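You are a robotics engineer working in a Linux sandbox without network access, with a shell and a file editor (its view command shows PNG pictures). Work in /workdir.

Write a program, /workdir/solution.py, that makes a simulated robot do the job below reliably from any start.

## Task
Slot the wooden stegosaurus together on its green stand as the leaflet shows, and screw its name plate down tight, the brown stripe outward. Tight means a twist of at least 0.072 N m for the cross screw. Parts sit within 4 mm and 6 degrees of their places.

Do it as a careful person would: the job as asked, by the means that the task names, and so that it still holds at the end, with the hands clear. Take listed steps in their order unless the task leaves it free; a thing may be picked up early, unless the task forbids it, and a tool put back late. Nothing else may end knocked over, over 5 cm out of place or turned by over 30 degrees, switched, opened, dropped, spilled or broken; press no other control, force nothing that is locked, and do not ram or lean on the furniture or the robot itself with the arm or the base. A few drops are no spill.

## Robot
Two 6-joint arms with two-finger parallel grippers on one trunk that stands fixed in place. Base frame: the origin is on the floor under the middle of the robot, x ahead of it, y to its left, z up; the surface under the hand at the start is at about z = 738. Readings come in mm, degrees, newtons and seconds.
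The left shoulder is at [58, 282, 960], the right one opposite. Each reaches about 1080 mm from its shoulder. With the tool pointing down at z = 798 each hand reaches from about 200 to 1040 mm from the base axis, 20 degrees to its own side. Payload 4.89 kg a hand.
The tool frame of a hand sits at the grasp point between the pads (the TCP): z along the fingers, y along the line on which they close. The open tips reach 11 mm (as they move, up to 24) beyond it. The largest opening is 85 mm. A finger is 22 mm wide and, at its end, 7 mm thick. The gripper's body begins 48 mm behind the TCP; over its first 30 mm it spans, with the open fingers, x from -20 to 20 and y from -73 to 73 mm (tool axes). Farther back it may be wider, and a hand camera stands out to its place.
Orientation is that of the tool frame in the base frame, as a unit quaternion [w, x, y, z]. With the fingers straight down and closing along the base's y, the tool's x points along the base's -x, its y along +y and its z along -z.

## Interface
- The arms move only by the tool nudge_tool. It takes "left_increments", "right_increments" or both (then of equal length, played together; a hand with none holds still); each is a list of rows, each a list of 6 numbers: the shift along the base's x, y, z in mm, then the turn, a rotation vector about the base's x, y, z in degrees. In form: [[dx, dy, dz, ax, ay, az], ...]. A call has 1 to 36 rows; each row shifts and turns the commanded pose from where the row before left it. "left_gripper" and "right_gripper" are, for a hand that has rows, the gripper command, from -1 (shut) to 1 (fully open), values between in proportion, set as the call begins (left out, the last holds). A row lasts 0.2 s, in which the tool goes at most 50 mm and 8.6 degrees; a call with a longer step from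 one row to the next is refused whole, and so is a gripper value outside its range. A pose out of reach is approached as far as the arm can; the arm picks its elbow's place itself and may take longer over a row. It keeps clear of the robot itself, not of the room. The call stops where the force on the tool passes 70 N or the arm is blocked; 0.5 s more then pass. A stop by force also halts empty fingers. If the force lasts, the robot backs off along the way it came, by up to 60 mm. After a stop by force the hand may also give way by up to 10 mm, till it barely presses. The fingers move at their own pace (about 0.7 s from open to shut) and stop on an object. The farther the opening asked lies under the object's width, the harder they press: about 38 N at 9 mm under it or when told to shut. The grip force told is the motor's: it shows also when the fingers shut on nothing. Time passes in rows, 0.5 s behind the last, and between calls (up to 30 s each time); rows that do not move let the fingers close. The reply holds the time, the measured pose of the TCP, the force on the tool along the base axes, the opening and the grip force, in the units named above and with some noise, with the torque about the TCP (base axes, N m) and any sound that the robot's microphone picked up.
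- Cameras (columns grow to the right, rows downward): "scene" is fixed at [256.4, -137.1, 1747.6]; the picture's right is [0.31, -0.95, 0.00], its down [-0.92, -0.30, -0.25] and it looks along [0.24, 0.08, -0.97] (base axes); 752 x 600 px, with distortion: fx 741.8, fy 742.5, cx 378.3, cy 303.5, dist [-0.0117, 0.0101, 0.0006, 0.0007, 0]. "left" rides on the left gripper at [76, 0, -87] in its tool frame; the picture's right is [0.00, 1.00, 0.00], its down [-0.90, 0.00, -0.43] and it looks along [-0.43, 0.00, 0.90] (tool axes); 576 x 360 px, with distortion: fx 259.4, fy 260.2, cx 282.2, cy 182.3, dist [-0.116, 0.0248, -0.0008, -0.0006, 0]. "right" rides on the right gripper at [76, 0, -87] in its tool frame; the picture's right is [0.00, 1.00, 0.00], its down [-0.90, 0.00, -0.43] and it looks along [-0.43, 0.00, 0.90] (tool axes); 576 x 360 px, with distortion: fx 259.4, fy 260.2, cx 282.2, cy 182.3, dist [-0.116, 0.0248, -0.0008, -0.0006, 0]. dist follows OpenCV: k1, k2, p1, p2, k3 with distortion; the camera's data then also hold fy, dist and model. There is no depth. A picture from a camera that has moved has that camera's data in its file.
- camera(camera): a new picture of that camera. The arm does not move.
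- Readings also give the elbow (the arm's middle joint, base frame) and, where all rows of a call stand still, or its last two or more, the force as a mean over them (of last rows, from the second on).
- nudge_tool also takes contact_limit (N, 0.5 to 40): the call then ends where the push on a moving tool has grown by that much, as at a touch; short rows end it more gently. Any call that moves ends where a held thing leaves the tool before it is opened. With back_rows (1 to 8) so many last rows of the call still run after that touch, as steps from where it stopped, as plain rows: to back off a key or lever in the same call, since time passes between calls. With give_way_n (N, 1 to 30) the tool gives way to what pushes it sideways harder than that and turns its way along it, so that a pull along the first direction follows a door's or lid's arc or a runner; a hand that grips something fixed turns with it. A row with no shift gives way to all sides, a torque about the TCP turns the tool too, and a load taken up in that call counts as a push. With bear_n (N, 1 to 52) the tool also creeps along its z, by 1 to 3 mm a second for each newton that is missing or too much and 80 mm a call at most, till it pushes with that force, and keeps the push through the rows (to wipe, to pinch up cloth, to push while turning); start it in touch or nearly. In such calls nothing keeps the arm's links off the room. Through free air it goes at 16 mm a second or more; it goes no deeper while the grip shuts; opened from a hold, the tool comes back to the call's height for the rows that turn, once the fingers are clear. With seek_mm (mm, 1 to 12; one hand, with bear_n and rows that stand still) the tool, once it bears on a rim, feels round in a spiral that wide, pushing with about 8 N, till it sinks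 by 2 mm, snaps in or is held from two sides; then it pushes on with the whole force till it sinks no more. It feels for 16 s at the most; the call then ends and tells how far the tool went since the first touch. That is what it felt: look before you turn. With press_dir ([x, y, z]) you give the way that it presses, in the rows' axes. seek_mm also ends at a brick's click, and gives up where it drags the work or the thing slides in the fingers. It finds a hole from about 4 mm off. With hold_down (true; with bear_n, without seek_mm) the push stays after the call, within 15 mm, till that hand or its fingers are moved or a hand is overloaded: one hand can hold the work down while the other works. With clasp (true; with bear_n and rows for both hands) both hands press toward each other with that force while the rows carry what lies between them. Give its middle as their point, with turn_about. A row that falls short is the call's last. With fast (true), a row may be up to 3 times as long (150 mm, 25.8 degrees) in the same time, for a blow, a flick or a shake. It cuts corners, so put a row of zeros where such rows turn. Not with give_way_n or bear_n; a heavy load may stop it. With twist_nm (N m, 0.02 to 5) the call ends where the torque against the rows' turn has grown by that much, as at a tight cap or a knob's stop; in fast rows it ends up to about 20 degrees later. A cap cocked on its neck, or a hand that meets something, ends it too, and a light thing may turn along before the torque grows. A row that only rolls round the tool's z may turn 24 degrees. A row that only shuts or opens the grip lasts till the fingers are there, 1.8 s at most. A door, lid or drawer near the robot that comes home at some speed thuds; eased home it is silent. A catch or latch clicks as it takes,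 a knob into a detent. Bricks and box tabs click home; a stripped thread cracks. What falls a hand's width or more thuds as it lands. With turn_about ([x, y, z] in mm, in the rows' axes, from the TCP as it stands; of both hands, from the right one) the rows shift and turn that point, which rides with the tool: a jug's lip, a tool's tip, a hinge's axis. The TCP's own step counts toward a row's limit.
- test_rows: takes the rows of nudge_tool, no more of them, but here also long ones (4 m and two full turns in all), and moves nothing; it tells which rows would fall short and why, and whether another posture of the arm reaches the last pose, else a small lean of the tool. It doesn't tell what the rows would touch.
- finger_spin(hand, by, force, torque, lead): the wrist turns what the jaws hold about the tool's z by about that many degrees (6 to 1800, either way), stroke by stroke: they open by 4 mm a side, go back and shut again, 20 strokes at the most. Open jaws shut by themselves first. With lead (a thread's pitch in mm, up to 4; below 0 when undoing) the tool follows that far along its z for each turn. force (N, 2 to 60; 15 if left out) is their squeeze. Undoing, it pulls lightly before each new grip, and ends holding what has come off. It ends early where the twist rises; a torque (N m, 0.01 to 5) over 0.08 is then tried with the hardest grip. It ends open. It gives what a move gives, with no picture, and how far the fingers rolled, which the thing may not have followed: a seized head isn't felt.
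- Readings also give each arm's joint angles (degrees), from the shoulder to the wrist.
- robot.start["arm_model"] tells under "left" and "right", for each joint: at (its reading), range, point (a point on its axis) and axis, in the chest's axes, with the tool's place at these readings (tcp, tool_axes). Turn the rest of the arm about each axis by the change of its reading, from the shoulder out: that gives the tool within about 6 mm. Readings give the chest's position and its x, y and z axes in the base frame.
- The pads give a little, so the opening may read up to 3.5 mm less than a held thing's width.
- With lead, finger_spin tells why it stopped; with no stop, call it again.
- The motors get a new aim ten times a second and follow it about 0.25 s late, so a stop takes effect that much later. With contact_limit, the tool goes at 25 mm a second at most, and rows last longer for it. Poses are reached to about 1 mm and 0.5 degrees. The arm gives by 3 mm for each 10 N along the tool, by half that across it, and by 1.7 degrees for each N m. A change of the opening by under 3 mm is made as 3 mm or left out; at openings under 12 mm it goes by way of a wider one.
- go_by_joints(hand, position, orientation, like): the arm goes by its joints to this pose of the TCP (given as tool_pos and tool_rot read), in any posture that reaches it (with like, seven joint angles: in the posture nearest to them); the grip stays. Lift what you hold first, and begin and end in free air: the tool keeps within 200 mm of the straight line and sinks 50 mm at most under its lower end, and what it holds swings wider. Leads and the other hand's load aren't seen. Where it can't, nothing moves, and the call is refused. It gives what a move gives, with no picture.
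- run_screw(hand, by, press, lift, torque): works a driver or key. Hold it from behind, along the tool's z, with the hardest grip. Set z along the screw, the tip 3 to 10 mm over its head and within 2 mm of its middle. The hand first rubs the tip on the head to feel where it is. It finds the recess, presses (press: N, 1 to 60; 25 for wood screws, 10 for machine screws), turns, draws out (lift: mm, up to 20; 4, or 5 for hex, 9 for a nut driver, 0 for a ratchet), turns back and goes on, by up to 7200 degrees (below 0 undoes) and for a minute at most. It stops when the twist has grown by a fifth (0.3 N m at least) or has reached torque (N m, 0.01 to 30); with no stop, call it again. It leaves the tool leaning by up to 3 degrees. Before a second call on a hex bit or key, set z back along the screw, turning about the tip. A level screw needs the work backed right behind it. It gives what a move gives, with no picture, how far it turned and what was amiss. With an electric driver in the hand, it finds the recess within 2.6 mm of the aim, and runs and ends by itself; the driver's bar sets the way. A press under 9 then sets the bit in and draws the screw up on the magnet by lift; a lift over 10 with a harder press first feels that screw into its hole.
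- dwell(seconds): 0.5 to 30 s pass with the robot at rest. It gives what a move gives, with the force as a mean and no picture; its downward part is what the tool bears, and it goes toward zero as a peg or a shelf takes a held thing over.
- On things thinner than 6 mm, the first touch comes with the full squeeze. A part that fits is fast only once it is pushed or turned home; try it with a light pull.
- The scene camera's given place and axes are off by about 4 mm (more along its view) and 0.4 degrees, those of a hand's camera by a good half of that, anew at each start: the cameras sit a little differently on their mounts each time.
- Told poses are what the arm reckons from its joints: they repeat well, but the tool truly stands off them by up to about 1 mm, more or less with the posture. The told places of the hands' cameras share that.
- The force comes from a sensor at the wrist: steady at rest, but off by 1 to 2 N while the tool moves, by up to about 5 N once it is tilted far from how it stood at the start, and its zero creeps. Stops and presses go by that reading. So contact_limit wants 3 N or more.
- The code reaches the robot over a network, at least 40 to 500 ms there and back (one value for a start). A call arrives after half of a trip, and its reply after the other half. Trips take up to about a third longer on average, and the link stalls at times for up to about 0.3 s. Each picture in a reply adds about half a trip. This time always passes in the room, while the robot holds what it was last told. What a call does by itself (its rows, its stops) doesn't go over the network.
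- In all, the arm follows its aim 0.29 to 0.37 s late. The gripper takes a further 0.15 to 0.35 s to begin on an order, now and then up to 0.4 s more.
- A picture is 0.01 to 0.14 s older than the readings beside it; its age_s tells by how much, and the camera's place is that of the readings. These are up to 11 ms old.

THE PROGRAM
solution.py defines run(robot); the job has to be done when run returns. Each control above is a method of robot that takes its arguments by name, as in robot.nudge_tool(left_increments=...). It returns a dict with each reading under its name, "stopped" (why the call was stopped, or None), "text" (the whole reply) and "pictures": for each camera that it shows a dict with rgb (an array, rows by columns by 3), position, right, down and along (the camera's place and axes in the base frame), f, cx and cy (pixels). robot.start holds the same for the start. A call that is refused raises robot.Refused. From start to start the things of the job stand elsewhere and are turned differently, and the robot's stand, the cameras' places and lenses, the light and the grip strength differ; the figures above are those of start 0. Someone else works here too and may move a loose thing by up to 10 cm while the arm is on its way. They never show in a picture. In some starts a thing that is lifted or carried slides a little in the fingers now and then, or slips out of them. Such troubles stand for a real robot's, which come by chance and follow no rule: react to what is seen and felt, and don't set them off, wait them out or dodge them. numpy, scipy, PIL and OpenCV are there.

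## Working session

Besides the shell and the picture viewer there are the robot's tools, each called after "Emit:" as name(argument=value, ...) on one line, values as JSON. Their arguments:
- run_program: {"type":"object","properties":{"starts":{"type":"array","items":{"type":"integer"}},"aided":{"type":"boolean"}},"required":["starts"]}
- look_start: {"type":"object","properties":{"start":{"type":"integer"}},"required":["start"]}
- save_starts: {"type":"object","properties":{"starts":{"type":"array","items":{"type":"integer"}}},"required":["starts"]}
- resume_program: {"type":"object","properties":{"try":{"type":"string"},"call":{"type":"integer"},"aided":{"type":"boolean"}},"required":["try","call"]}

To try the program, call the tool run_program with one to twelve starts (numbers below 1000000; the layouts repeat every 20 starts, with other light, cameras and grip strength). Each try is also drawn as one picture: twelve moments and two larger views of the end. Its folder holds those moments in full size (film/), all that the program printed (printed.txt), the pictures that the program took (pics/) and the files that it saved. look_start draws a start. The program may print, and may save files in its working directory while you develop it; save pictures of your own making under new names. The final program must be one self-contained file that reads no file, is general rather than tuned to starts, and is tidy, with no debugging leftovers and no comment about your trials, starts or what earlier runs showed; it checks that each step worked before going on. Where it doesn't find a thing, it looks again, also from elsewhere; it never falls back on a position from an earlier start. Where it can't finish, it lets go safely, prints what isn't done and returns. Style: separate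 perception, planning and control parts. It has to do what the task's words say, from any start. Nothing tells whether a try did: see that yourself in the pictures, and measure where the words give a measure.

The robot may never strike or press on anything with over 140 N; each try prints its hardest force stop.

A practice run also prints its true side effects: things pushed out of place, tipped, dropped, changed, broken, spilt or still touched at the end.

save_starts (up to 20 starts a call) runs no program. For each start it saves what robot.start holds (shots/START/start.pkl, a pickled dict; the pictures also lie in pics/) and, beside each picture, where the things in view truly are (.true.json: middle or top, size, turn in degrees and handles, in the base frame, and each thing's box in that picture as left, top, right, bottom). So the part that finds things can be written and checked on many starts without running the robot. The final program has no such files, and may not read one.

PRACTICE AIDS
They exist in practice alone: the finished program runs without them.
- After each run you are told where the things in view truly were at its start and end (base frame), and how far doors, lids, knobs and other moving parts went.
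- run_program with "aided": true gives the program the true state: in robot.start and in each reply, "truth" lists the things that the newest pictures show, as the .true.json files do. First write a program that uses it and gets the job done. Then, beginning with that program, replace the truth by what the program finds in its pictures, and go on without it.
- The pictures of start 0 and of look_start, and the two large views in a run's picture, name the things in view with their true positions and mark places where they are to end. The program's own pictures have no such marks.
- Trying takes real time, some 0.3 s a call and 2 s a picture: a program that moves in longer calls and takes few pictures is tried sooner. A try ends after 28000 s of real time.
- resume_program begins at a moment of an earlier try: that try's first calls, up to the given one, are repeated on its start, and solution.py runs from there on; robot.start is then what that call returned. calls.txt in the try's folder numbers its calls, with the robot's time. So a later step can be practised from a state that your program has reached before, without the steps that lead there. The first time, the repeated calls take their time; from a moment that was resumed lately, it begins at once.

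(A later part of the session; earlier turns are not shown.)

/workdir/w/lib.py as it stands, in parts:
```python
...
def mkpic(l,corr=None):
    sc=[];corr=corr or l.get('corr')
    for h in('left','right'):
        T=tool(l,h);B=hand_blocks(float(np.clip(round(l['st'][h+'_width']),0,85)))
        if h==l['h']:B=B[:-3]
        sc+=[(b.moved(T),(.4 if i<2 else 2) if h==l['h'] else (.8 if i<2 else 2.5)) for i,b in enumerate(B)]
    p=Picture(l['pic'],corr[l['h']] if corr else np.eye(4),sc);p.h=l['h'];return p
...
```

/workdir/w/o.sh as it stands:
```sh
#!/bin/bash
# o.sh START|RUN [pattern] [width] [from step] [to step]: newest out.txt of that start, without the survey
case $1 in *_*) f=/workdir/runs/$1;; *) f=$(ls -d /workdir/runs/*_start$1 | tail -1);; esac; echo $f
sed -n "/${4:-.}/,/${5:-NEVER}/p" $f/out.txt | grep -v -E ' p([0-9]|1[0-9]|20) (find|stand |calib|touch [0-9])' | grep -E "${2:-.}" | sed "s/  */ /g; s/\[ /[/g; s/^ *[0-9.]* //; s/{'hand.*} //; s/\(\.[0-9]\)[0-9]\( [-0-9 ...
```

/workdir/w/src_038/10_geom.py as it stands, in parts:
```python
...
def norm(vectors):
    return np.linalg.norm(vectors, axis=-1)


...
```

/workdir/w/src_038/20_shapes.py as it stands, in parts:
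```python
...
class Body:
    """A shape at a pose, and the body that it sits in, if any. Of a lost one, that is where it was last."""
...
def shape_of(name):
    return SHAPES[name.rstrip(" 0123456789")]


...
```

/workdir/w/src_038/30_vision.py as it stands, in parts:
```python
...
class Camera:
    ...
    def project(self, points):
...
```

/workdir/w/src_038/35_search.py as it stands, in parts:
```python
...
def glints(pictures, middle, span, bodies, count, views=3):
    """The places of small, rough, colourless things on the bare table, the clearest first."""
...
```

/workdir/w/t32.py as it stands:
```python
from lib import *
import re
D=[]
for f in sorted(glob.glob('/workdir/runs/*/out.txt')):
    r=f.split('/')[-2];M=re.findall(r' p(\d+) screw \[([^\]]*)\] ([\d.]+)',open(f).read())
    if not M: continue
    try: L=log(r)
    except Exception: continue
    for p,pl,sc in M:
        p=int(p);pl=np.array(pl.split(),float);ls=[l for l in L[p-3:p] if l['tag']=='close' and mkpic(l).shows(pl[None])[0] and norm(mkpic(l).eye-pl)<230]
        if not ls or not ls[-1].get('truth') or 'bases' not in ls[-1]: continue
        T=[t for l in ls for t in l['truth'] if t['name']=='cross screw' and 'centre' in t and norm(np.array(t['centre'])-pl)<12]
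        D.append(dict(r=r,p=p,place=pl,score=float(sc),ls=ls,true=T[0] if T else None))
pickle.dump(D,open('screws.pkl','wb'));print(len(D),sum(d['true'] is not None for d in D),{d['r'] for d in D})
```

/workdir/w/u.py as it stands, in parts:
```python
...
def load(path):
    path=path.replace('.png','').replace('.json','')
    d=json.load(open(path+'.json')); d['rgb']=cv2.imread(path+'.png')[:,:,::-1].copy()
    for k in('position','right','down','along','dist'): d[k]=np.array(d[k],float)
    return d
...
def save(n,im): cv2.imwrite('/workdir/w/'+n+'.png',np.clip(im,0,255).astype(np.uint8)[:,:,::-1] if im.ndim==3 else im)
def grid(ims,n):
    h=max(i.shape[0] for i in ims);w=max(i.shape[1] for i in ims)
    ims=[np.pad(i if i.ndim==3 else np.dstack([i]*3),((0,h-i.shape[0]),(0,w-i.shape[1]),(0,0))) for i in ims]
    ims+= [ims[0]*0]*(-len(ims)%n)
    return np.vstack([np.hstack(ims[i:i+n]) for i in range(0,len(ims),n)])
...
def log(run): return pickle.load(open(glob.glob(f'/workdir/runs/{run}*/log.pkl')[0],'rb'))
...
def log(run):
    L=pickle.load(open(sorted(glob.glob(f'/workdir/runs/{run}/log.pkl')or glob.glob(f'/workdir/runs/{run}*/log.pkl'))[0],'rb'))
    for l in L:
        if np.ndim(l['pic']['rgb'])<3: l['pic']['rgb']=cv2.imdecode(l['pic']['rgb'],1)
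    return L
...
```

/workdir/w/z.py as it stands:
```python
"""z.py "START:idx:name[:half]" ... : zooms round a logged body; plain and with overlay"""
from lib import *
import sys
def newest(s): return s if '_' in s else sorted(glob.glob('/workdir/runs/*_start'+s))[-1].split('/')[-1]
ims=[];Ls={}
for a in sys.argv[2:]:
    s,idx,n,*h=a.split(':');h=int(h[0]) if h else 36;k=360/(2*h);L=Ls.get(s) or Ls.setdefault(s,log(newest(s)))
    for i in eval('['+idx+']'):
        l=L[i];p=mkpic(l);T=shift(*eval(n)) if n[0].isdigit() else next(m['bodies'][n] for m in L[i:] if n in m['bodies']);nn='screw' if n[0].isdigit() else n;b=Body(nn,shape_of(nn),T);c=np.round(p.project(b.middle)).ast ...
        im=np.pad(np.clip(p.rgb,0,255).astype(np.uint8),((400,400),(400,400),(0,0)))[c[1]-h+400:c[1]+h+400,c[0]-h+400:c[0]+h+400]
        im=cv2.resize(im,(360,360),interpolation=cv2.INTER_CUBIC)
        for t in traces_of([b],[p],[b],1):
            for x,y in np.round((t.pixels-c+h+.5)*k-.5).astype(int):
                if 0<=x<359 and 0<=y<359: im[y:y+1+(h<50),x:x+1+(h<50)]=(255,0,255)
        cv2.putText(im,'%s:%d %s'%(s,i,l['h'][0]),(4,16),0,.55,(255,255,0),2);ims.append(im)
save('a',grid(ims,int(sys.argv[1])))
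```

```bash
cd /workdir/w; cat src/30_vision.py; grep -n -A22 "^def screw_shape\|^def screw" src/20_shapes.py
```

```text
# ======================================================================================
# Perception: pictures, and fitting shapes to them
# ======================================================================================

def camera_pose(data):
    return frame(data["position"], data["along"], data["down"])


def ramp(values, zero, one):
    return np.clip((values - zero) / (one - zero), 0, 1)


def sample(image, pixels):
    """The image's values at an array (rows, columns, 2) of pixel positions."""
    pixels = np.ascontiguousarray(pixels, np.float32)
    parts = [cv2.remap(image, pixels[i:i + 30000], None, cv2.INTER_LINEAR, borderMode=cv2.BORDER_REPLICATE)
             for i in range(0, len(pixels), 30000)]
    return np.concatenate(parts)


class Camera:
    """A lens at a pose, and the robot's own blocks that stand in its view, each with a margin."""

    def __init__(self, data, pose, screens=()):
        self.pose, self.screens = pose, list(screens)
        self.focal = np.array([data["f"], data.get("fy", data["f"])], float)
        self.centre = np.array([data["cx"], data["cy"]], float)
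        self.lens = np.array(data.get("dist", np.zeros(5)), float)
        self.size = np.array(np.shape(data["rgb"])[1::-1])

    @property
    def eye(self):
        return self.pose[:3, 3]

    def project(self, points):
        local = (points - self.eye) @ self.pose[:3, :3]
        depth = np.maximum(local[..., 2], 1.0)
        x, y = np.clip(local[..., 0] / depth, -4, 4), np.clip(local[..., 1] / depth, -4, 4)
        k1, k2, p1, p2, k3 = self.lens
        r = x * x + y * y
        gain = 1 + r * (k1 + r * (k2 + r * k3))
        bent = [x * gain + 2 * p1 * x * y + p2 * (r + 2 * x * x), y * gain + p1 * (r + 2 * y * y) + 2 * p2 * x * y]
        return np.stack(bent, -1) * self.focal + self.centre

    def on_level(self, pixels, z):
        """Where the rays through these pixels meet the level z."""
        matrix = np.array([[self.focal[0], 0, self.centre[0]], [0, self.focal[1], self.centre[1]], [0, 0, 1]])
        flat = cv2.undistortPoints(np.asarray(pixels, float).reshape(-1, 1, 2), matrix, self.lens)[:, 0]
        rays = np.c_[flat, np.ones(len(flat))] @ self.pose[:3, :3].T
        return self.eye + rays * ((z - self.eye[2]) / np.minimum(rays[:, 2:], -1e-3))

    def shows(self, points, bodies=()):
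        """Which points are in the frame and hidden neither by the robot nor by these bodies."""
        pixels = self.project(points)
        seen = np.all((pixels > 3) & (pixels < self.size - 4), axis=1)
        for block, margin in self.screens:
            seen[seen] = ~block.hides(points[seen], self.eye, margin)
        rays = unit(points - self.eye)
        for body in bodies:
            near = seen & (norm(np.cross(rays, body.middle - self.eye)) < body.shape.radius)
            if near.any():
                back = inverse(body.pose)
                local, eye = apply(back, points[near]), apply(back, self.eye)
                seen[near] = ~np.any([block.hides(local, eye) for block in body.shape.blocks], axis=0)
        return seen


class Picture(Camera):
    """What a camera saw, white-balanced."""

    def __init__(self, data, correction=np.eye(4), screens=()):
        self.told = camera_pose(data)
        super().__init__(data, self.told @ correction, screens)
        self.rgb = self._balanced(np.asarray(data["rgb"], np.float32))
        self._tints = {}

    @staticmethod
    def _balanced(rgb):
        pixels = rgb[::4, ::4].reshape(-1, 3)
        top = pixels.max(1)
        grey = pixels[(top > 50) & (top < 240) & (top - pixels.min(1) < 0.25 * top)]
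        if len(grey) < 100:
            return rgb
        cast = np.median(grey / grey.mean(1, keepdims=True), axis=0)
        return rgb * np.float32(130 / np.median(grey) / cast)

    def blank(self, mask, points):
        """Clears the part of a mask that a convex thing with these points covers."""
        rays = points - self.eye
        pixels = self.project(points[rays @ self.pose[:3, 2] > 0.4 * norm(rays)])
        if len(pixels):
            cv2.fillConvexPoly(mask, cv2.convexHull(np.int32(np.round(pixels))), 0)

    def open_view(self):
        """1 for each pixel that the robot doesn't cover."""
        mask = np.ones(self.size[::-1], np.float32)
        for block, _ in self.screens:
            self.blank(mask, block.skin(15))
        return cv2.erode(mask, np.ones((9, 9), np.uint8), borderValue=0)

    def tint(self, colour):
        """For each pixel, from 0 to 1, how well it has this colour."""
        if colour not in self._tints:
            hue, saturation, value = cv2.split(cv2.cvtColor(cv2.GaussianBlur(self.rgb, (0, 0), 0.7), cv2.COLOR_RGB2HSV))
            first, last, low, high, dim = COLOURS[colour]
            hue = (hue + 30) % 360 - 30
            match = ramp(hue, first - 1.5, first + 1.5) * ramp(hue, last + 1.5, last - 1.5) * ramp(value, 0.8 * dim, 1.2 * dim)
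            match *= ramp(saturation, low - 0.05, low + 0.05) * ramp(saturation, high + 0.1, high)
            self._tints = dict(list(self._tints.items())[-2:] + [(colour, match)])
        return self._tints[colour]


class Trace:
    """A body's edges as a picture should show them, and what that picture has across each of them."""

    STEP = 0.5

    def __init__(self, body, picture, others, reach):
        shape, rotation = body.shape, body.pose[:3, :3]
        self.body, self.picture = body, picture
        sight = unit(apply(inverse(body.pose), picture.eye) - shape.points)
        left, right = (sight * shape.left).sum(1), (sight * shape.right).sum(1)
        outline = (left > 0) != (right > 0)
        keep = outline | (shape.sharp & (np.minimum(left, right) > 0.15))
        keep &= np.abs((sight * shape.tangents).sum(1)) < 0.985
        keep[keep] = picture.shows(apply(body.pose, shape.points[keep]), {body, *others})
        self.points = apply(body.pose, shape.points[keep])
        if not len(self.points):
            return
        self.outline = outline[keep]
        self.pixels = picture.project(self.points)
        along = unit(picture.project(self.points + 0.1 * shape.tangents[keep] @ rotation.T) - self.pixels)
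        outward = picture.project(self.points + 0.1 * (shape.left + shape.right)[keep] @ rotation.T) - self.pixels
        self.normals = along[:, ::-1] * (1, -1)
        self.normals[(self.normals * outward).sum(1) < 0] *= -1
        self.offsets = np.arange(-np.ceil(reach), np.ceil(reach) + 0.1, self.STEP)
        self._read(along, self.outline & shape.tinted[keep])

    def _read(self, along, tinted):
        across, along = self.normals[:, None], along[:, None]
        line = self.pixels[:, None] + self.offsets[:, None] * across
        inner, outer = ([sample(self.picture.rgb, line + side * across + k * along) for k in (-1.2, 0, 1.2)]
                        for side in (-0.75, 0.75))
        level = (sum(inner) + sum(outer)).mean(2) / 6 + 40
        self.contrast = norm(sum(outer) - sum(inner)) / 3 / level
        sideways = norm(inner[2] + outer[2] - inner[0] - outer[0]) / 3.2 / level
        clean = np.maximum(self.contrast - sideways, 0)
        self.merit = clean / (clean + 0.08)
        if self.body.shape.colour:
            tint = self.picture.tint(self.body.shape.colour)
            inside, outside = sample(tint, line - 1.5 * across), sample(tint, line + 1.5 * across)
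            self.merit *= np.where(tinted[:, None], 0.5 + 0.8 * inside - 0.35 * outside, 0.8)

    def pull(self):
        """For each sample, the pixels that it moves along its normal for a mm along each base axis."""
        moved = self.picture.project(self.points[:, None] + 0.1 * np.eye(3)) - self.pixels[:, None]
        return 10 * (moved * self.normals[:, None]).sum(2)

    def nearest(self, spread):
        """For each sample, the offset of the best edge near it and that edge's merit."""
        c, rows = self.contrast, np.arange(len(self.points))
        peaks = (c[:, 1:-1] >= c[:, :-2]) & (c[:, 1:-1] > c[:, 2:])
        merit = self.merit[:, 1:-1] * peaks
        best = np.argmax(merit * np.exp(-0.5 * (self.offsets[1:-1] / spread) ** 2), axis=1)
        before, at, after = c[rows, best], c[rows, best + 1], c[rows, best + 2]
        between = np.clip(0.5 * (after - before) / np.maximum(2 * at - before - after, 1e-6), -0.5, 0.5)
        return self.offsets[best + 1] + self.STEP * between, merit[rows, best]


def traces_of(bodies, pictures, others, reach):
    traces = [Trace(body, picture, others, reach) for body in bodies for picture in pictures]
    return [trace for trace in traces if len(trace.points)]


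class Freedom:
    """Bodies or cameras that a fit may move as one, by about so much along and about each axis.

    The axes are given in the frame of the first mover; with separately, in each mover's own.
    """

    def __init__(self, movers, spread, axes=np.eye(4), separately=False):
        self.movers, self.axes, self.separately = list(movers), axes, separately
        self.free = np.flatnonzero(spread)
        self.spread = np.array(spread, float)[self.free]

    def _frame(self, mover):
        return (mover if self.separately else self.movers[0]).pose @ self.axes

    def slope(self, trace, pull):
        for mover, sign in ((trace.body, 1), (trace.picture, -1)):
            if mover in self.movers:
                pose = self._frame(mover)
                moment = np.radians(np.cross(trace.points - pose[:3, 3], pull))
                return sign * np.c_[pull @ pose[:3, :3], moment @ pose[:3, :3]][:, self.free] * self.spread
        return np.zeros((len(pull), len(self.free)))

    def move(self, amounts):
        twist = np.zeros(6)
        twist[self.free] = amounts * self.spread
        step = shift(*twist[:3]) @ turn(*twist[3:])
        for mover, pose in [(mover, self._frame(mover)) for mover in self.movers]:
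            mover.pose = pose @ step @ inverse(pose) @ mover.pose
            mover.pose = frame(mover.pose[:3, 3], mover.pose[:3, 2], mover.pose[:3, 1])


class Fit:
    """Moves bodies and cameras, within their freedoms, till the bodies' edges lie on those in the pictures."""

    def __init__(self, bodies, pictures, freedoms, others=()):
        self.bodies, self.pictures, self.freedoms = bodies, pictures, freedoms
        self.others = {*bodies, *others}
        self.moved = np.zeros(sum(len(freedom.free) for freedom in freedoms))

    def _linearised(self, reach):
        traces = traces_of(self.bodies, self.pictures, self.others, reach)
        pulls = [trace.pull() for trace in traces]
        rows = [np.hstack([f.slope(trace, pull) for f in self.freedoms]) for trace, pull in zip(traces, pulls)]
        return traces, np.vstack(rows) if rows else None

    def _move(self, step):
        self.moved += step
        for freedom in self.freedoms:
            freedom.move(step[:len(freedom.free)])
            step = step[len(freedom.free):]

    def search(self, tries=500):
        """Tries moves all over the freedoms' range, then ever nearer to the best ones."""
        traces, slope = self._linearised(1)
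        if not traces:
            return self
        reach = float(np.clip(2.5 * np.percentile(norm(slope), 90), 4, 36))
        traces, slope = self._linearised(reach)
        random = np.random.default_rng(0)
        chosen = random.permutation(len(slope))[:500]
        merit, slope = np.vstack([trace.merit for trace in traces])[chosen].astype(np.float32), slope[chosen]
        merit[:, [0, -1]] = 0
        best, width = np.zeros((1, len(self.moved))), 1.0
        for _ in range(9):
            blur = max(0.8, 0.12 * width * reach)
            smooth = cv2.GaussianBlur(merit, (2 * int(3 * blur) + 1, 1), blur)
            moves = best[random.integers(len(best), size=tries)] + width * random.normal(size=(tries, best.shape[1]))
            moves = np.vstack([best, moves])
            columns = np.clip(np.rint(moves @ slope.T / Trace.STEP).astype(int) + merit.shape[1] // 2, 0, merit.shape[1] - 1)
            scores = smooth[np.arange(len(slope)), columns].mean(1) - 0.002 * ((moves + self.moved) ** 2).sum(1)
            best, width = moves[np.argsort(-scores)[:20]], width * 0.6
        self._move(best[0])
        return self

    def refine(self, spreads=(1.5, 1.0, 0.8)):
        """Least squares on the nearest edges, which are looked for within these spreads (pixels) in turn."""
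        for spread in spreads:
            traces, slope = self._linearised(2.5 * spread + 1)
            if not traces:
                break
            offsets, merit = map(np.concatenate, zip(*[trace.nearest(spread) for trace in traces]))
            step = np.zeros_like(self.moved)
            for _ in range(5):
                weights = merit ** 2 / (1 + ((offsets - slope @ step) / (0.5 * spread)) ** 2) ** 2
                normal = (slope.T * weights) @ slope + np.eye(len(step))
                step = np.linalg.solve(normal, (slope.T * weights) @ offsets - self.moved)
            self._move(step)
        return self


def agreement(body, pictures, others=()):
    """From 0 to about 0.8: how well the pictures bear out the edges that they should show of the body."""
    found = [trace.nearest(1.0) for trace in traces_of([body], pictures, others, 3)]
    if not found:
        return 0.0
    offsets, merit = map(np.concatenate, zip(*found))
    return float((merit * np.exp(-0.5 * (offsets / 0.7) ** 2)).sum() / (len(merit) + 8))

262:def screw_shape():
263-    profile = [(0, 3.6), (0.7, 4.8), (SHANK_LENGTH, 4.8), (SHANK_LENGTH, SCREW_HEAD), (SCREW_LENGTH - 0.3, 8.7)]
264-    return Shape(None, 1.0).turned(circle(1), profile).done()
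265-
266-
267-def with_blade(shape):
268-    return shape.turned(circle(1, sides=12), [(0, 1), (4, 5), (44.6, 5)], lambda z: False).done()
269-
270-
271-def driver_shape():
272-    section = circle(2, sides=24)
273-    section = section / (np.abs(section) ** 3.1).sum(1, keepdims=True) ** (1 / 3.1) * (0.492, 0.508)
274-    handle = [(44.8, 20.8), (46.8, 26), (55.6, 23.6), (61.6, 28.5), (67, 30.8), (78.6, 32.4), (87.5, 32.4), (92.3, 29), (95, 17),
275-              (DRIVER_LENGTH, 8)]
276-    return with_blade(Shape("cap", 2.0).turned(section, handle, lambda z: z < 55.6 or z > 87.5))
277-
278-
279-RACK_PITCH, RACK_FLOOR, REST_FLOOR, PLATE_X, PLATE_SHELF = 46.0, 4.0, 12.0, -96.6, 20.0
280-DRIVER_X, DRIVER_FLOOR, DRIVER_RIM = 111.0, 3.0, 35.2
281-SPARE_HOLES = (8.3, 48.3)
282-RACKS = {"long rack": ("yellow rib", "red rib", "blue rib", "tall legs"), "short rack": ("orange rib", "tail spikes", "short legs")}
283-RACKED = {part: rack for rack, parts in RACKS.items() for part in parts}
284-HOLDERS = {**RACKED, "backbone": "backbone rest", "name plate": "fittings stand", "screwdriver": "fittings stand"}
```

```bash
cd /workdir/w; cat u.py | head -30; python t32.py; cat > t34.py <<'E'
from lib import *
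import sys
D=pickle.load(open('screws.pkl','rb'))
want=sys.argv[1]=='1'
seen=set();ims=[]
for i,d in enumerate(D):
    key=(d['r'],tuple(np.round(d['place'][:2]/40)))
    if (d['true'] is not None)!=want or key in seen: continue
    seen.add(key)
    if want and d['score']>float(sys.argv[2]): continue
    if not want and d['score']<float(sys.argv[2]): continue
    row=[]
    for l in (d['ls']*3)[:3]:
        p=mkpic(l);t=np.arange(-20,20,.33);P=np.dstack([*np.meshgrid(t,-t),np.zeros((len(t),)*2)])+d['place']
        row.append(np.clip(cv2.remap(p.rgb,np.float32(p.project(P)),None,cv2.INTER_CUBIC),0,255).astype(np.uint8))
    im=np.hstack(row);cv2.putText(im,'%d %s %.2f'%(i,d['r'][9:],d['score']),(2,12),0,.4,(255,255,0),1);ims.append(im)
print(len(ims));save('a',grid(ims[:21],3))
E
python t34.py 1 0.38; ./o.sh 60 "screw|TROUB" 120 "STEP fit screw 1" "STEP tighten" | grep -E "TROUB|grasp|plan|stop|hover|\] 0.(29|[3-9])" | head -40
```

```text
import numpy as np, cv2, json, glob, pickle
def load(path):
    path=path.replace('.png','').replace('.json','')
    d=json.load(open(path+'.json')); d['rgb']=cv2.imread(path+'.png')[:,:,::-1].copy()
    for k in('position','right','down','along','dist'): d[k]=np.array(d[k],float)
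    return d
def proj(c,P):
    P=np.asarray(P,float)-c['position']; x=P@c['right'];y=P@c['down'];z=P@c['along']; x=x/z;y=y/z
    k1,k2,p1,p2,k3=c['dist']; r=x*x+y*y; g=1+k1*r+k2*r*r+k3*r**3
    return np.stack([c['f']*(x*g+2*p1*x*y+p2*(r+2*x*x))+c['cx'],c['fy']*(y*g+p1*(r+2*y*y)+2*p2*x*y)+c['cy']],-1)
def rect(c,o,u,v,ur,vr,res):
    a=np.arange(ur[0],ur[1],res);b=np.arange(vr[1],vr[0],-res)
    P=np.array(o,float)+a[None,:,None]*np.array(u,float)+b[:,None,None]*np.array(v,float)
    q=proj(c,P).astype(np.float32)
    return cv2.remap(c['rgb'],q[...,0],q[...,1],cv2.INTER_CUBIC)
def save(n,im): cv2.imwrite('/workdir/w/'+n+'.png',np.clip(im,0,255).astype(np.uint8)[:,:,::-1] if im.ndim==3 else im)
def grid(ims,n):
    h=max(i.shape[0] for i in ims);w=max(i.shape[1] for i in ims)
    ims=[np.pad(i if i.ndim==3 else np.dstack([i]*3),((0,h-i.shape[0]),(0,w-i.shape[1]),(0,0))) for i in ims]
    ims+= [ims[0]*0]*(-len(ims)%n)
    return np.vstack([np.hstack(ims[i:i+n]) for i in range(0,len(ims),n)])
def pics(run,cam='*'): return sorted(glob.glob(f'/workdir/runs/{run}*/pics/*_{cam}.png'))
def rectg(c,o,u,v,ur,vr,res,step=10,gain=1):
    im=np.clip(rect(c,o,u,v,ur,vr,res).astype(float)*gain,0,255).astype(np.uint8); ov=im.copy()
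    for a in np.arange(np.ceil(ur[0]/step)*step,ur[1],step):
        x=int(round((a-ur[0])/res)); cv2.line(ov,(x,0),(x,im.shape[0]),(0,255,255),1)
    for b in np.arange(np.ceil(vr[0]/step)*step,vr[1],step):
        y=int(round((vr[1]-b)/res)); cv2.line(ov,(0,y),(im.shape[1],y),(0,255,255),1)
    im=cv2.addWeighted(im,.78,ov,.22,0)
    for a in np.arange(np.ceil(ur[0]/step)*step,ur[1],step):
253 64 {'032_start44', '035_start45', '032_start45', '032_start6', '035_start44', '039_start64', '039_start69', '032_start50', '039_start61', '030_start44', '030_start6', '035_start50', '039_start60', '031_start6', '039_start62', '039_start63'}
21
c92 p30 screw [324.9 -94.5 741.1] 0.29 [315.5 -89.9 739.5 | -0.0 -78.0 156.8]
c126 p46 screw [322.6 -94.1 741.1] 0.32 [315.5 -89.9 739.5 | -0.0 -78.0 154.5]
c126 p46 plan screw 1 right [23.8 0.0 1.3 | 180.0 -78.0 180.0] 0.00 left [0.0 0.0 35.0 | 180.0 0.0 180.0] 0.00
c129 p47 hover screw 1 0.22 [315.3 -89.9 739.5 | -0.0 -77.9 150.0] [0.0 0.0 -0.1 | -4.4 -0.0 -0.9]
c129 p47 TROUBLE the screw 1 isn't where it was
c154 p58 screw [325.5 -6.3 741.1] 0.29 [325.3 5.2 739.4 | -0.0 -78.0 87.4]
c160 p61 screw [322.5 -94.8 741.1] 0.29 [315.2 -90.0 739.5 | 0.0 -78.0 153.6]
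c188 p74 screw [325.6 -4.1 741.1] 0.30 [325.5 5.5 739.5 | -0.0 -78.0 86.3]
c188 p74 plan screw 1 right [23.8 0.0 1.3 | 180.0 -78.0 180.0] 0.00 left [0.0 0.0 35.0 | 180.0 0.0 180.0] 0.00
c191 p75 hover screw 1 0.30 [325.2 4.7 739.4 | 0.0 -78.0 96.1] [-0.2 0.1 0.8 | 9.6 -0.1 2.0]
c196 p75 grasp screw 1 3.9 4.00 [-0.2 0.8 1.2]
c208 p77 grasp screw 1 8.3 9.00 [-2.1 1.5 0.9]
c355 p136 screw [323.8 -95.0 741.1] 0.30 [315.5 -88.7 739.5 | 0.0 -78.0 149.0]
c374 p145 TROUBLE the screw 2 wasn't found
c516 p211 TROUBLE the screw 2 wasn't found
c546 p224 screw [323.8 -93.5 741.1] 0.34 [315.1 -89.8 739.4 | 0.0 -78.0 152.6]
c546 p224 plan screw 2 right [23.8 0.0 1.3 | 180.0 -78.0 180.0] 0.00 left [0.0 0.0 35.0 | 180.0 0.0 180.0] 0.00
c549 p225 hover screw 2 0.28 [315.3 -89.7 739.4 | -0.0 -77.9 147.0] [-0.0 -0.1 0.1 | -5.5 -0.0 -1.1]
c554 p225 grasp screw 2 3.9 4.00 [-0.7 0. 0.4]
c557 p225 TROUBLE the screw 2 isn't where it was
c623 p256 screw [337.3 -104.0 741.1] 0.32 [332.0 -112.1 739.5 | 0.0 -78.0 -117.3]
c623 p256 plan screw 2 left [23.8 0.0 1.3 | 180.0 -78.0 180.0] 0.00 right [0.0 0.0 35.0 | 180.0 0.0 180.0] 0.00
c627 p257 hover screw 2 0.30 [332.0 -110.9 739.5 | -0.0 -78.0 -116.3] [-0.2 -0.5 1.0 | 0.9 -0.0 0.2]
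c632 p257 grasp screw 2 3.9 4.00 [-0.8 -0.1 -0.3]
c644 p259 grasp screw 2 8.8 9.00 [-0.7 1.1 -1.5]
```

View /workdir/w/a.png

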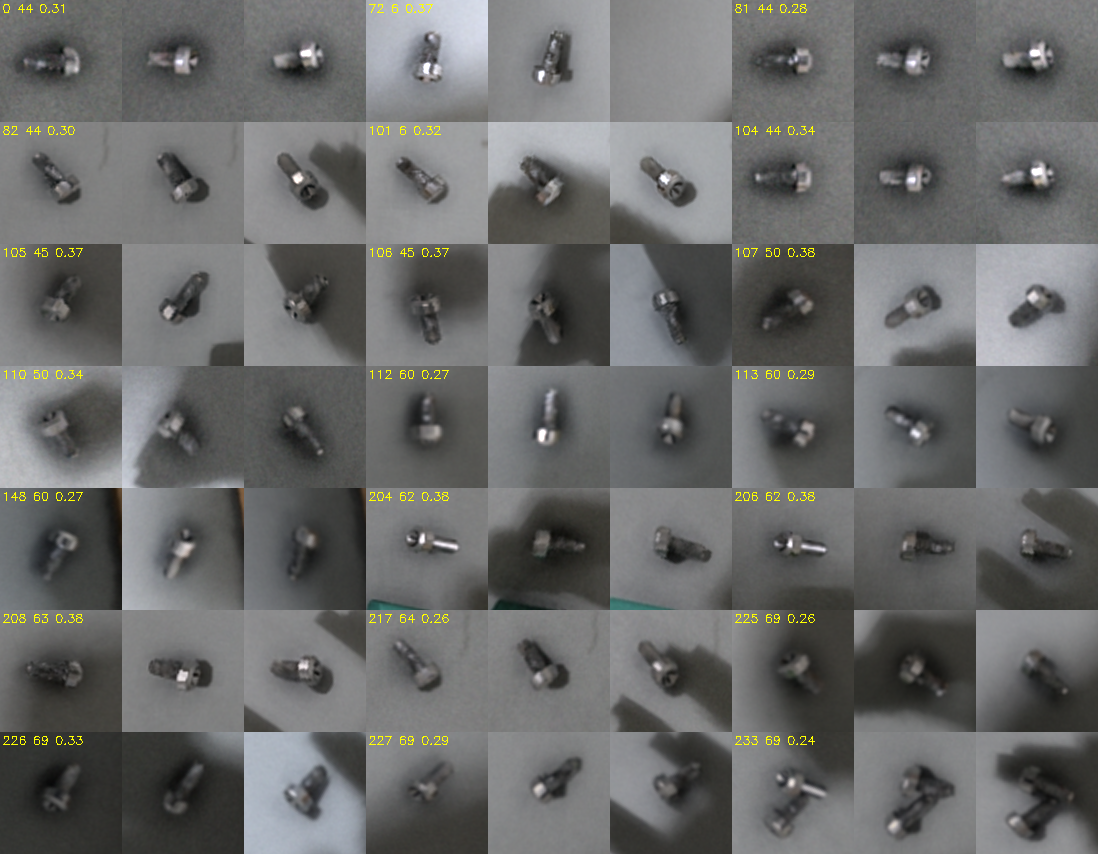

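```bash
cd /workdir/w; python t34.py 0 0.17
```

```text
65
```

View /workdir/w/a.png

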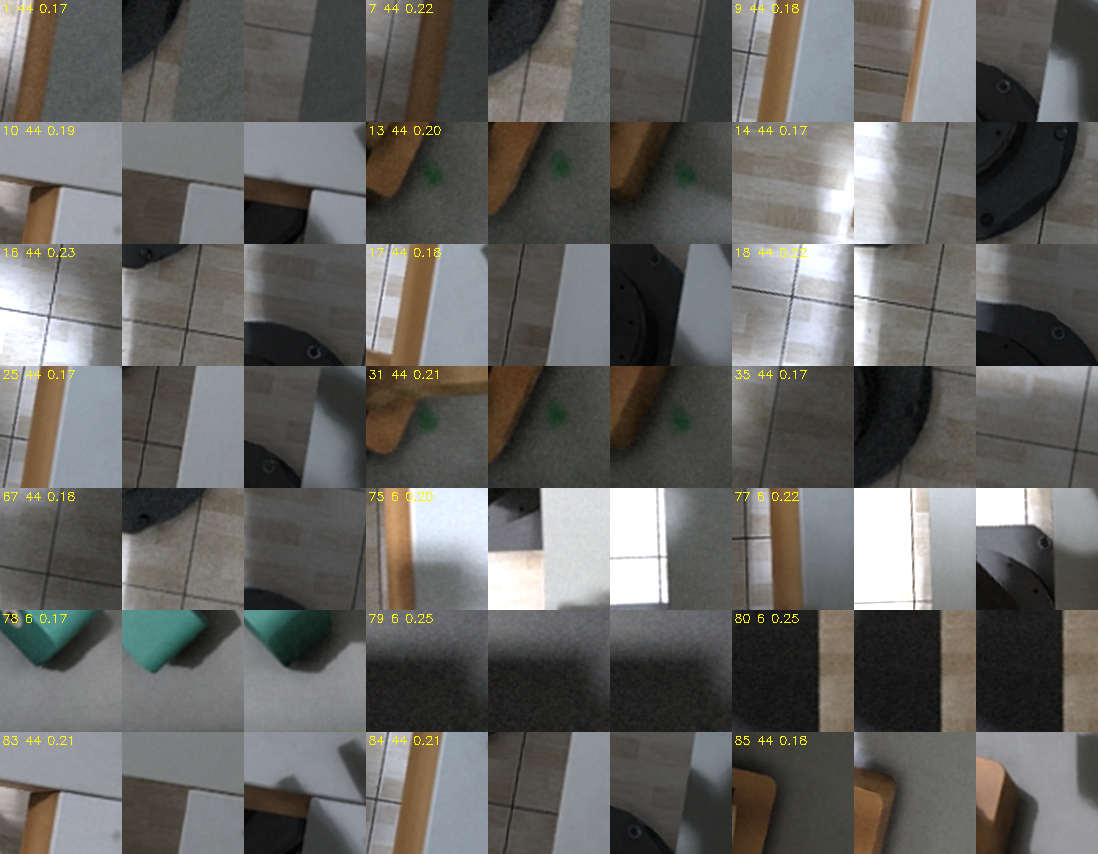

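```bash
cd /workdir/w; grep -l "left the tool" ../runs/*/calls.log ../runs/*/out.txt 2>/dev/null | tr '\n' ' '; echo; for f in $(grep -l "left the tool" ../runs/*/out.txt); do echo $f; grep -E "grasp|left the tool" $f | grep -B1 "left the tool" | cut -c1-70; done; for f in ../runs/03[0-59]*/out.txt; do echo -n "$(basename $(dirname $f)):$(grep -c ' grasp ' $f) "; done; sed -n 1,95p src/10_geom.py | grep -E "^def |^[A-Z]"; grep -E "^(def|class) |^[A-Z]" src/20_shapes.py | cut -c1-150
```

```text
../runs/030_start44/calls.log ../runs/031_start6/calls.log ../runs/032_start45/calls.log ../runs/035_start21/calls.log ../runs/038_start50/calls.log ../runs/039_start60/calls.log ../runs/039_start61/calls.log ../runs/017_start21/out.txt ../runs/030_start44/out.txt ../runs/031_start6/out.txt ../runs/032_start45/out.txt ../runs/035_start21/out.txt ../runs/038_start50/out.txt ../runs/039_start60/out.txt ../runs/039_start61/out.txt 
../runs/017_start21/out.txt
 189.5 c93 p28 grasp tall legs 4.80 5.00 [-0.6  0.2  0.2]
 195.5 c96 p28    > nudge_tool {} ['heard: thud', 'stopped in row 8 (l
<run_path>.Trouble: the left arm didn't get there (stopped in row 8 (l
../runs/030_start44/out.txt
 563.7 c250 p74 grasp screw 1 8.40 9.00 [-0.5  1.7 -1.6]
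 572.2 c254 p74    > nudge_tool {} ['stopped in row 5 (left hand): the
../runs/031_start6/out.txt
 225.4 c99 p30 grasp screw 1 8.80 9.00 [-0.5 -2.7  1.8]
 254.2 c113 p32    > nudge_tool {} ['stopped in row 3 (left hand): the
../runs/032_start45/out.txt
 140.1 c63 p21 grasp name plate 0.00 22 [-2.   1.1  4.3]
 141.3 c64 p21    > nudge_tool {'contact_limit': 15.0} ['stopped in ro
../runs/035_start21/out.txt
 164.2 c82 p25 grasp name plate 0.00 22 [-0.5  0.1  4.8]
 165.3 c83 p25    > nudge_tool {'contact_limit': 15.0} ['stopped in ro
../runs/038_start50/out.txt
2006.3 c433 p104 grasp tail spikes 4.80 5.00 [-1.5 -1.9  0.7]
2022.1 c439 p104    > nudge_tool {} ['stopped in row 4 (left hand): th
../runs/039_start60/out.txt
1403.5 c554 p225 grasp screw 2 3.90 4.00 [-0.7  0.   0.4]
1410.4 c557 p225    > nudge_tool {} ['stopped in row 10 (right hand): 
../runs/039_start61/out.txt
 137.9 c65 p21 grasp name plate 0.00 22 [-2.   0.1  7.2]
 139.0 c66 p21    > nudge_tool {'contact_limit': 15.0} ['stopped in ro
--
 503.3 c206 p55 grasp screw 2 4.10 4.00 [-0.1 -0.5  0.8]
 510.4 c209 p55    > nudge_tool {} ['stopped in row 14 (right hand): t
030_start44:5 030_start6:1 031_start44:4 031_start6:4 032_start44:9 032_start45:16 032_start50:11 032_start6:15 033_start44:0 034_start44:0 035_start21:4 035_start43:3 035_start44:10 035_start45:16 035_start49:0 035_start50:17 039_start60:17 039_start61:7 039_start62:7 039_start63:15 039_start64:15 039_start69:3 UP = np.array([0.0, 0.0, 1.0])
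def shift(x=0.0, y=0.0, z=0.0):
def turn(x=0.0, y=0.0, z=0.0):
def about(point, motion):
def inverse(pose):
def apply(pose, points):
def norm(vectors):
def unit(vectors):
def frame(origin, z, y):
def heading(degrees):
def bearing(vector):
def angle_between(a, b):
def rotation_between(start, end):
def gap(a, b):
def is_near(a, b, distance, angle):
def blend(start, end, share):
def raised(pose, height):
def pointing_down(position, yaw=0.0, pitch=0.0):
COLOURS = {
USUAL_TABLE = 738.0
BOARD = 5.0
NOTCH_WIDTH, NOTCH_DEPTH = 5.5, 12.0
ACROSS = frame([0, 0, 0], [1, 0, 0], UP)
ALONG = frame([0, 0, 0], [0, -1, 0], UP)
def rectangle(length, width, x=0.0, y=0.0, radius=0.0):
def circle(diameter, x=0.0, y=0.0, sides=16):
def mirrored(half):
def counterclockwise(outline):
class Block:
class Shape:
class Body:
def notch(mouth, depth):
def flat_part(colour, half_outline):
def leg_shape(height):
def rib_shape(colour, half, arch, height):
BACK_LINE = {-121: 22.5, -110: 26, -90: 42, -64: 59, -32: 72.7, 0: 79, 32: 79.6, 64: 72.5, 96: 59.3, 130: 44.6, 162: 31}
BELLY_LINE = {-135: 0, -110: 2.5, -90: 8, -64: 15.6, -32: 27.5, 0: 33.5, 32: 34.5, 64: 32.4, 96: 25, 130: 16.6, 162: 22}
NECK_X, NECK_TOP, SOCKET_X, SOCKET_DEPTH = -128.0, 41.0, 11.5, 10.0
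def backbone_shape():
def head_shape():
STAND_LENGTH, STAND_WIDTH, STAND_HEIGHT = 200.0, 122.0, 16.0
SLOT_X, SLOT_Y, SLOT_DEPTH = 64.0, 19.0, 12.0
HOLE_X, HOLE_Y, PLATE_HEIGHT, STRIPE_Y = 38.0, -43.0, 4.0, 7.75
def stand_shape():
def plate_shape():
SCREW_LENGTH, SHANK_LENGTH, SCREW_HEAD, THREAD_DEPTH, THREAD_PITCH = 16.0, 12.0, 9.0, 5.0, 0.8
DRIVER_LENGTH = 96.0
def screw_shape():
def with_blade(shape):
def driver_shape():
RACK_PITCH, RACK_FLOOR, REST_FLOOR, PLATE_X, PLATE_SHELF = 46.0, 4.0, 12.0, -96.6, 20.0
DRIVER_X, DRIVER_FLOOR, DRIVER_RIM = 111.0, 3.0, 35.2
SPARE_HOLES = (8.3, 48.3)
RACKS = {"long rack": ("yellow rib", "red rib", "blue rib", "tall legs"), "short rack": ("orange rib", "tail spikes", "short legs")}
RACKED = {part: rack for rack, parts in RACKS.items() for part in parts}
HOLDERS = {**RACKED, "backbone": "backbone rest", "name plate": "fittings stand", "screwdriver": "fittings stand"}
def rack_shape(slots):
def rest_shape():
def fittings_shape():
def leaflet_shape():
SHAPES = {
def shape_of(name):
FULL_OPENING, FINGER_WIDTH = 85.0, 22.0
def finger_reach(opening):
def bar(start, end, width, depth):
def hand_blocks(opening):
def finger_tips(opening):
def hand_skin(opening):
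```

```bash
cd /workdir/w; ./o.sh 61 "" 170 "STEP fit name" "STEP fit screw 1" | grep -v "> nudge" | head -14; grep -E "^c(6[1-6]) " ../runs/039_start61/calls.log | cut -c1-210; sed -n '/^def finger_reach/,/^def bar/p;/^def hand_blocks/,/^def finger_tips/p;/^def fittings_shape/,/^def leaflet/p' src/20_shapes.py; python z.py 2 "61:20,21:name plate:130"
```

```text
/workdir/runs/039_start61
c56 p20 STEP fit name plate
c56 p20 plan name plate left [0.0 0.0 25.0 | 180.0 0.0 180.0] 0.00
c60 p21 hover name plate 0.56 [405.9 87.0 763.0 | 0.0 0.1 -74.9] [0.1 -0.2 0.0 | 0.0 0.1 0.0]
c60 p21 TRUTH ame plate [406 87 765] y-75 t0 rel[-40. -135. 6.]
c65 p21 grasp name plate 0.0 22 [-2. 0.1 7.2]
c65 p21 TROUBLE the name plate isn't where it was
c66 p21 STEP fit name plate
c72 p24 find fittings stand 0.47 [431.3 -6.2 742.6 | 0.0 0.0 -74.8]
c72 p24 find name plate 0.39 [407.7 87.4 762.4 | 0.0 0.0 105.0]
c72 p24 TRUTH ame plate [407 87 765] y-75 t0 rel[-40. -134. 6.]
c72 p24 plan name plate left [0.0 0.0 25.0 | 180.0 0.0 180.0] 0.00
c75 p25 hover name plate 0.54 [406.4 86.9 762.4 | 0.0 -0.0 -74.7] [0.1 -1.4 0.0 | 0.0 -0.0 0.2]
c75 p25 TRUTH ame plate [407 87 765] y-75 t0 rel[-40. -134. 6.]
c61 nudge_tool left {'left_increments': [-0.1, -0.3, -11.0, 0.1, 0.0, 0.0, 4], 'contact_limit': 4.0} [405.9, 88.0, 818.0] [0.0, 0.0, 0.0] [0.0, 0.0, 0.0] 34.9 None None
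c62 nudge_tool left {'left_increments': [-0.0, -0.2, -26.8, -0.0, 0.0, -0.0, 10], 'contact_limit': 4.0} [406.4, 87.6, 790.6] [-0.2, 0.1, 0.1] [-0.01, -0.04, -0.01] 34.9 None None
c63 nudge_tool left {'left_increments': [-0.1, -0.1, -7.5, -0.0, 0.0, -0.0, 9], 'contact_limit': 3.0} [406.4, 87.5, 783.3] [-0.1, -0.1, -0.1] [0.01, -0.01, 0.0] 34.9 None None
c64 nudge_tool left {'left_increments': [-0.1, -0.1, 5.0, -0.0, 0.0, -0.0, 1]} [406.4, 87.3, 787.7] [-0.1, 0.3, -0.1] [-0.05, -0.01, -0.03] 34.9 None None
c65 nudge_tool left {'left_increments': [0.0, 0.0, 0.0, 0.0, 0.0, 0.0, 1], 'left_gripper': -1.0} [406.2, 87.2, 790.6] [-2.0, 0.1, 7.2] [-0.01, 0.01, -0.03] 0.0 None None
c66 nudge_tool left {'left_increments': [0.2, 0.1, 32.6, 0.0, -0.0, 0.0, 10], 'contact_limit': 15.0} [406.0, 87.2, 798.9] [-0.2, 0.2, -0.3] [-0.03, -0.03, -0.01] 0.0 stopped in row 4 (left hand): the held thing
def fittings_shape():
    shape = Shape("beech", 4.0).prism(rectangle(89, 46, -91.5), 0, 4).prism(rectangle(130, 46, 18.3, radius=4), 0, 12)
    for x, y in itertools.product((-121.6, -71.6), (-15.7, 15.7)):
        shape.prism(rectangle(8, 8, x, y), 4, 21)
    for x in SPARE_HOLES:
        shape.mark(circle(5, x), 12)
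    return shape.prism(rectangle(50, 50, DRIVER_X, radius=4), 0, DRIVER_RIM).mark(circle(7, DRIVER_X), DRIVER_RIM).done()


def leaflet_shape():
def finger_reach(opening):
    """How far the finger tips stand beyond the TCP: they swing forward as they close."""
    return float(np.sqrt(57.5 ** 2 - (opening / 2 - 5.6) ** 2) - 33.0)


def bar(start, end, width, depth):
def hand_blocks(opening):
    """The gripper in its tool frame: the two pads first, the camera last."""
    tip, inner = finger_reach(opening), opening / 2
    knuckle, heel = (0, inner + 7.6, tip - 44.5), (0, inner + 25.6, tip - 51)
    crank = (0, np.interp(opening, [0, 22, 50, 85], [54, 60, 64, 64]), np.interp(opening, [0, 85], [-62, -87]))
    finger = [Block(np.eye(4), [-11, inner, tip - 37.5], [11, inner + 7, tip]),
              Block(np.eye(4), [-8, inner + 7, tip - 42], [8, inner + 13, tip - 6]),
              bar(knuckle, heel, 28, 13), bar(knuckle, (0, 13.2, -77.5), 39, 13), bar(heel, crank, 28, 14)]
    blocks = [block.moved(side) for block in finger for side in (np.eye(4), turn(z=180))]
    return blocks + [Block(np.eye(4), [-19, -38, -102], [19, 38, -48]),
                     Block(np.eye(4), [-10, -crank[1], -92], [10, crank[1], crank[2]]),
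                     Block(np.eye(4), [-39, -39, -300], [39, 39, -100]),
                     Block(np.eye(4), [-59, -20, -122], [-25, 20, -78]),
                     Block(np.eye(4), [39, -15, -126], [99, 15, -82])]


def finger_tips(opening):
```

View /workdir/w/a.png

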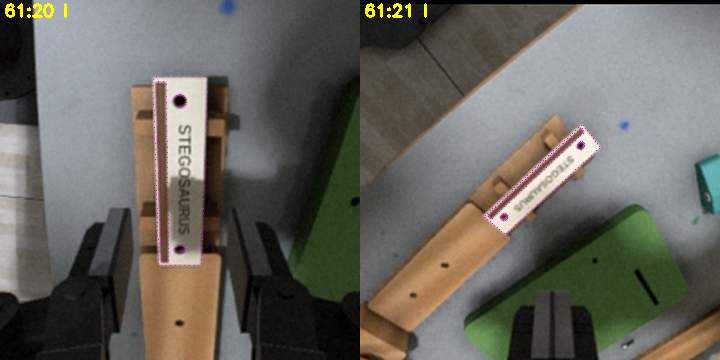

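```bash
cd /workdir/w; python - <<'E'
from lib import *
L=log('039_start61');ims=[]
for i in (55,56,57):
    p=mkpic(L[i]);t=np.arange(-120,120,.66);P=np.dstack([*np.meshgrid(t,-t),np.zeros((len(t),)*2)])+(535,-13,762)
    ims.append(np.clip(cv2.remap(p.rgb,np.float32(p.project(P)),None,cv2.INTER_CUBIC),0,255).astype(np.uint8))
save('a',grid(ims,3))
E
sed -n '/^class Block/,/^class Body/p' src/20_shapes.py | grep -E "def |self\.[a-z_, .]* = |\"\"\"" | cut -c1-160; sed -n '/^class Body/,/^def notch/p;/^def stand_shape/,/^SCREW_L/p;/^def rack_shape/,/^def fittings_shape/p' src/20_shapes.py
```

```text
    """A box, or what an outline with holes cuts out of it along its z axis."""
    def __init__(self, pose, low, high, outlines=None):
        self.pose, self.low, self.high = pose, np.array(low, float), np.array(high, float)
        self.middle, self.radius = apply(pose, (self.low + self.high) / 2), norm(self.high - self.low) / 2
        self.mask = None
            self.mask = cv2.erode(mask, np.ones((3, 3), np.uint8), borderValue=0) > 0
    def moved(self, pose):
    def covers(self, local):
    def hides(self, points, eye, margin=-0.2):
        """Which of the points it hides from the eye, when it is larger by the margin."""
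    def distance(self, points):
    def skin(self, spacing):
        """Points all over its surface."""
    """A rigid thing: blocks that fill it, and samples along its edges to match with pictures."""
    def __init__(self, colour=None, spacing=2.5):
        self.colour, self.spacing = colour, spacing
        self.blocks, self._samples = [], []
    def edge(self, pose, start, end, left, right, sharp=True, tinted=True):
        """An edge between two faces with these normals; one that isn't sharp shows only in outline."""
    def prism(self, outline, bottom, top, pose=np.eye(4), holes=()):
    def turned(self, section, profile, tinted=lambda z: True):
        """A smooth body round the z axis: its section, scaled by each (z, scale) of the profile."""
    def mark(self, outline, z, pose=np.eye(4)):
        """An outline that is drawn on a face, or the rim of a blind hole in it."""
    def done(self):
        self.points, self.tangents, self.left, self.right = np.split(samples[:, :12], 4, axis=1)
        self.sharp, self.tinted = samples[:, 12] > 0, samples[:, 13] > 0
        self.box = Block(np.eye(4), self.points.min(0), self.points.max(0))
        self.middle = (self.box.low + self.box.high) / 2
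        self.radius = float(norm(self.points - self.middle).max())
        self.faces = np.vstack([block.skin(max(2.0, self.radius / 12)) for block in self.blocks])
        self.cloud = cloud[np.unique(np.round(cloud / 4), axis=0, return_index=True)[1]]
class Body:
    """A shape at a pose, and the body that it sits in, if any. Of a lost one, that is where it was last."""

    def __init__(self, name, shape, pose):
        self.name, self.shape, self.pose, self.base, self.lost = name, shape, pose, None, False

    @property
    def root(self):
        return self.base.root if self.base else self

    @property
    def middle(self):
        return apply(self.pose, self.shape.middle)

    @property
    def cloud(self):
        return apply(self.pose, self.shape.cloud)


def notch(mouth, depth):
def stand_shape():
    shape = Shape("green", 4.0).prism(rectangle(STAND_LENGTH, STAND_WIDTH, radius=13), -STAND_HEIGHT, 0)
    for side in (-1, 1):
        shape.mark(rectangle(5.5, 55, side * SLOT_X, SLOT_Y), 0).mark(circle(5.5, side * HOLE_X, HOLE_Y), 0)
    return shape.done()


def plate_shape():
    """Of the thin plate, only the face that is turned to the camera shows clear edges."""
    shape, loops = Shape("cream"), [rectangle(96, 22), *[circle(5.5, x) for x in (-HOLE_X, HOLE_X)]]
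    shape.blocks = Shape().prism(loops[0], 0, PLATE_HEIGHT, holes=loops[1:]).blocks
    for loop in loops:
        shape.mark(loop, PLATE_HEIGHT).mark(loop, 0, turn(x=180))
    return shape.mark(rectangle(92, 4, 0, -STRIPE_Y), PLATE_HEIGHT).done()


SCREW_LENGTH, SHANK_LENGTH, SCREW_HEAD, THREAD_DEPTH, THREAD_PITCH = 16.0, 12.0, 9.0, 5.0, 0.8
def rack_shape(slots):
    return Shape("beech", 5.0).prism(rectangle(RACK_PITCH * slots - 16, 74, radius=5), 0, 14).done()


def rest_shape():
    shape = Shape("beech", 5.0).prism(rectangle(170, 50), 0, 6)
    return shape.prism(rectangle(12, 22, -SLOT_X), 6, 44).prism(rectangle(12, 22, SLOT_X), 6, 61).done()


def fittings_shape():
```

View /workdir/w/a.png

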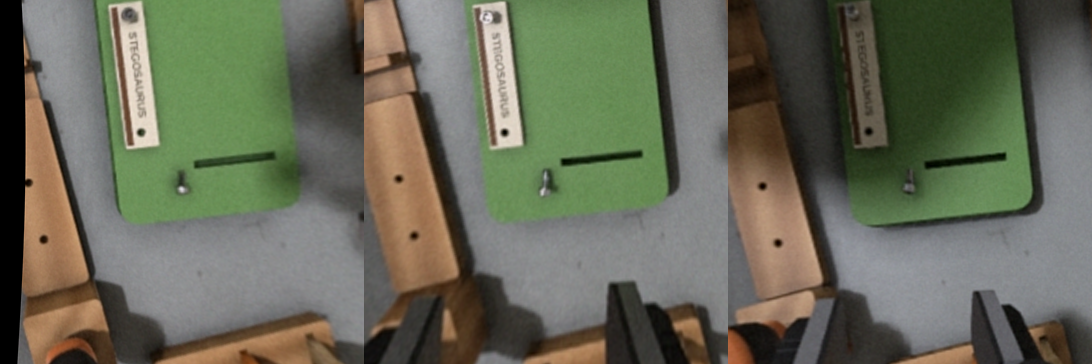

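```bash
cd /workdir/w; cat > t35.py <<'E'
from lib import *
D=pickle.load(open('screws.pkl','rb'));R=[]
for i,d in enumerate(D):
    ps=[mkpic(l) for l in d['ls']];l=d['ls'][-1]
    B=[Body(n,shape_of(n),T) for n,T in l['bodies'].items() if not n.startswith('screw')]
    glints.scores.clear();P=glints(ps,d['place'],42,B,3,2)
    s=max([sc for p,sc in zip(P,glints.scores) if norm(p-d['place'])<9],default=0)
    R.append((d['true'] is not None,s,d['score'],i,len(ps)))
R=np.array(R)
T=R[R[:,0]==1];F=R[R[:,0]==0]
print('true',T[np.argsort(T[:,1])][:22,1:].T);print(np.percentile(T[:,1],[25,50,75]))
print('false',F[np.argsort(-F[:,1])][:14,1:].T)
E
python t35.py
```

```text
true [[  0.     0.     0.26   0.53   0.58   0.58   0.63   0.63   0.69   0.69   0.71   0.72   0.73   0.77   0.8    0.8    0.81   0.81   0.82   0.84   0.88   0.88]
 [  0.21   0.15   0.2    0.46   0.49   0.2    0.24   0.25   0.29   0.29   0.47   0.31   0.25   0.34   0.38   0.28   0.34   0.37   0.32   0.28   0.32   0.31]
 [245.   223.   235.   152.    73.   250.   233.   244.   243.   237.   154.   248.   239.   145.   206.   133.   110.    72.   252.   142.    89.     0.  ]
 [  3.     3.     3.     3.     3.     3.     3.     3.     3.     3.     3.     3.     3.     3.     3.     3.     3.     3.     3.     3.     3.     3.  ]]
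[0.81 0.91 1.02]
false [[  0.82   0.76   0.75   0.73   0.68   0.64   0.63   0.63   0.62   0.55   0.55   0.55   0.53   0.51]
 [  0.18   0.14   0.17   0.16   0.14   0.21   0.21   0.19   0.19   0.2    0.2    0.21   0.11   0.2 ]
 [ 98.   161.    78.   192.   177.   193.   213.   212.   176.   218.   162.    53.    65.    30.  ]
 [  3.     3.     3.     3.     3.     3.     3.     3.     3.     3.     3.     3.     3.     3.  ]]
```

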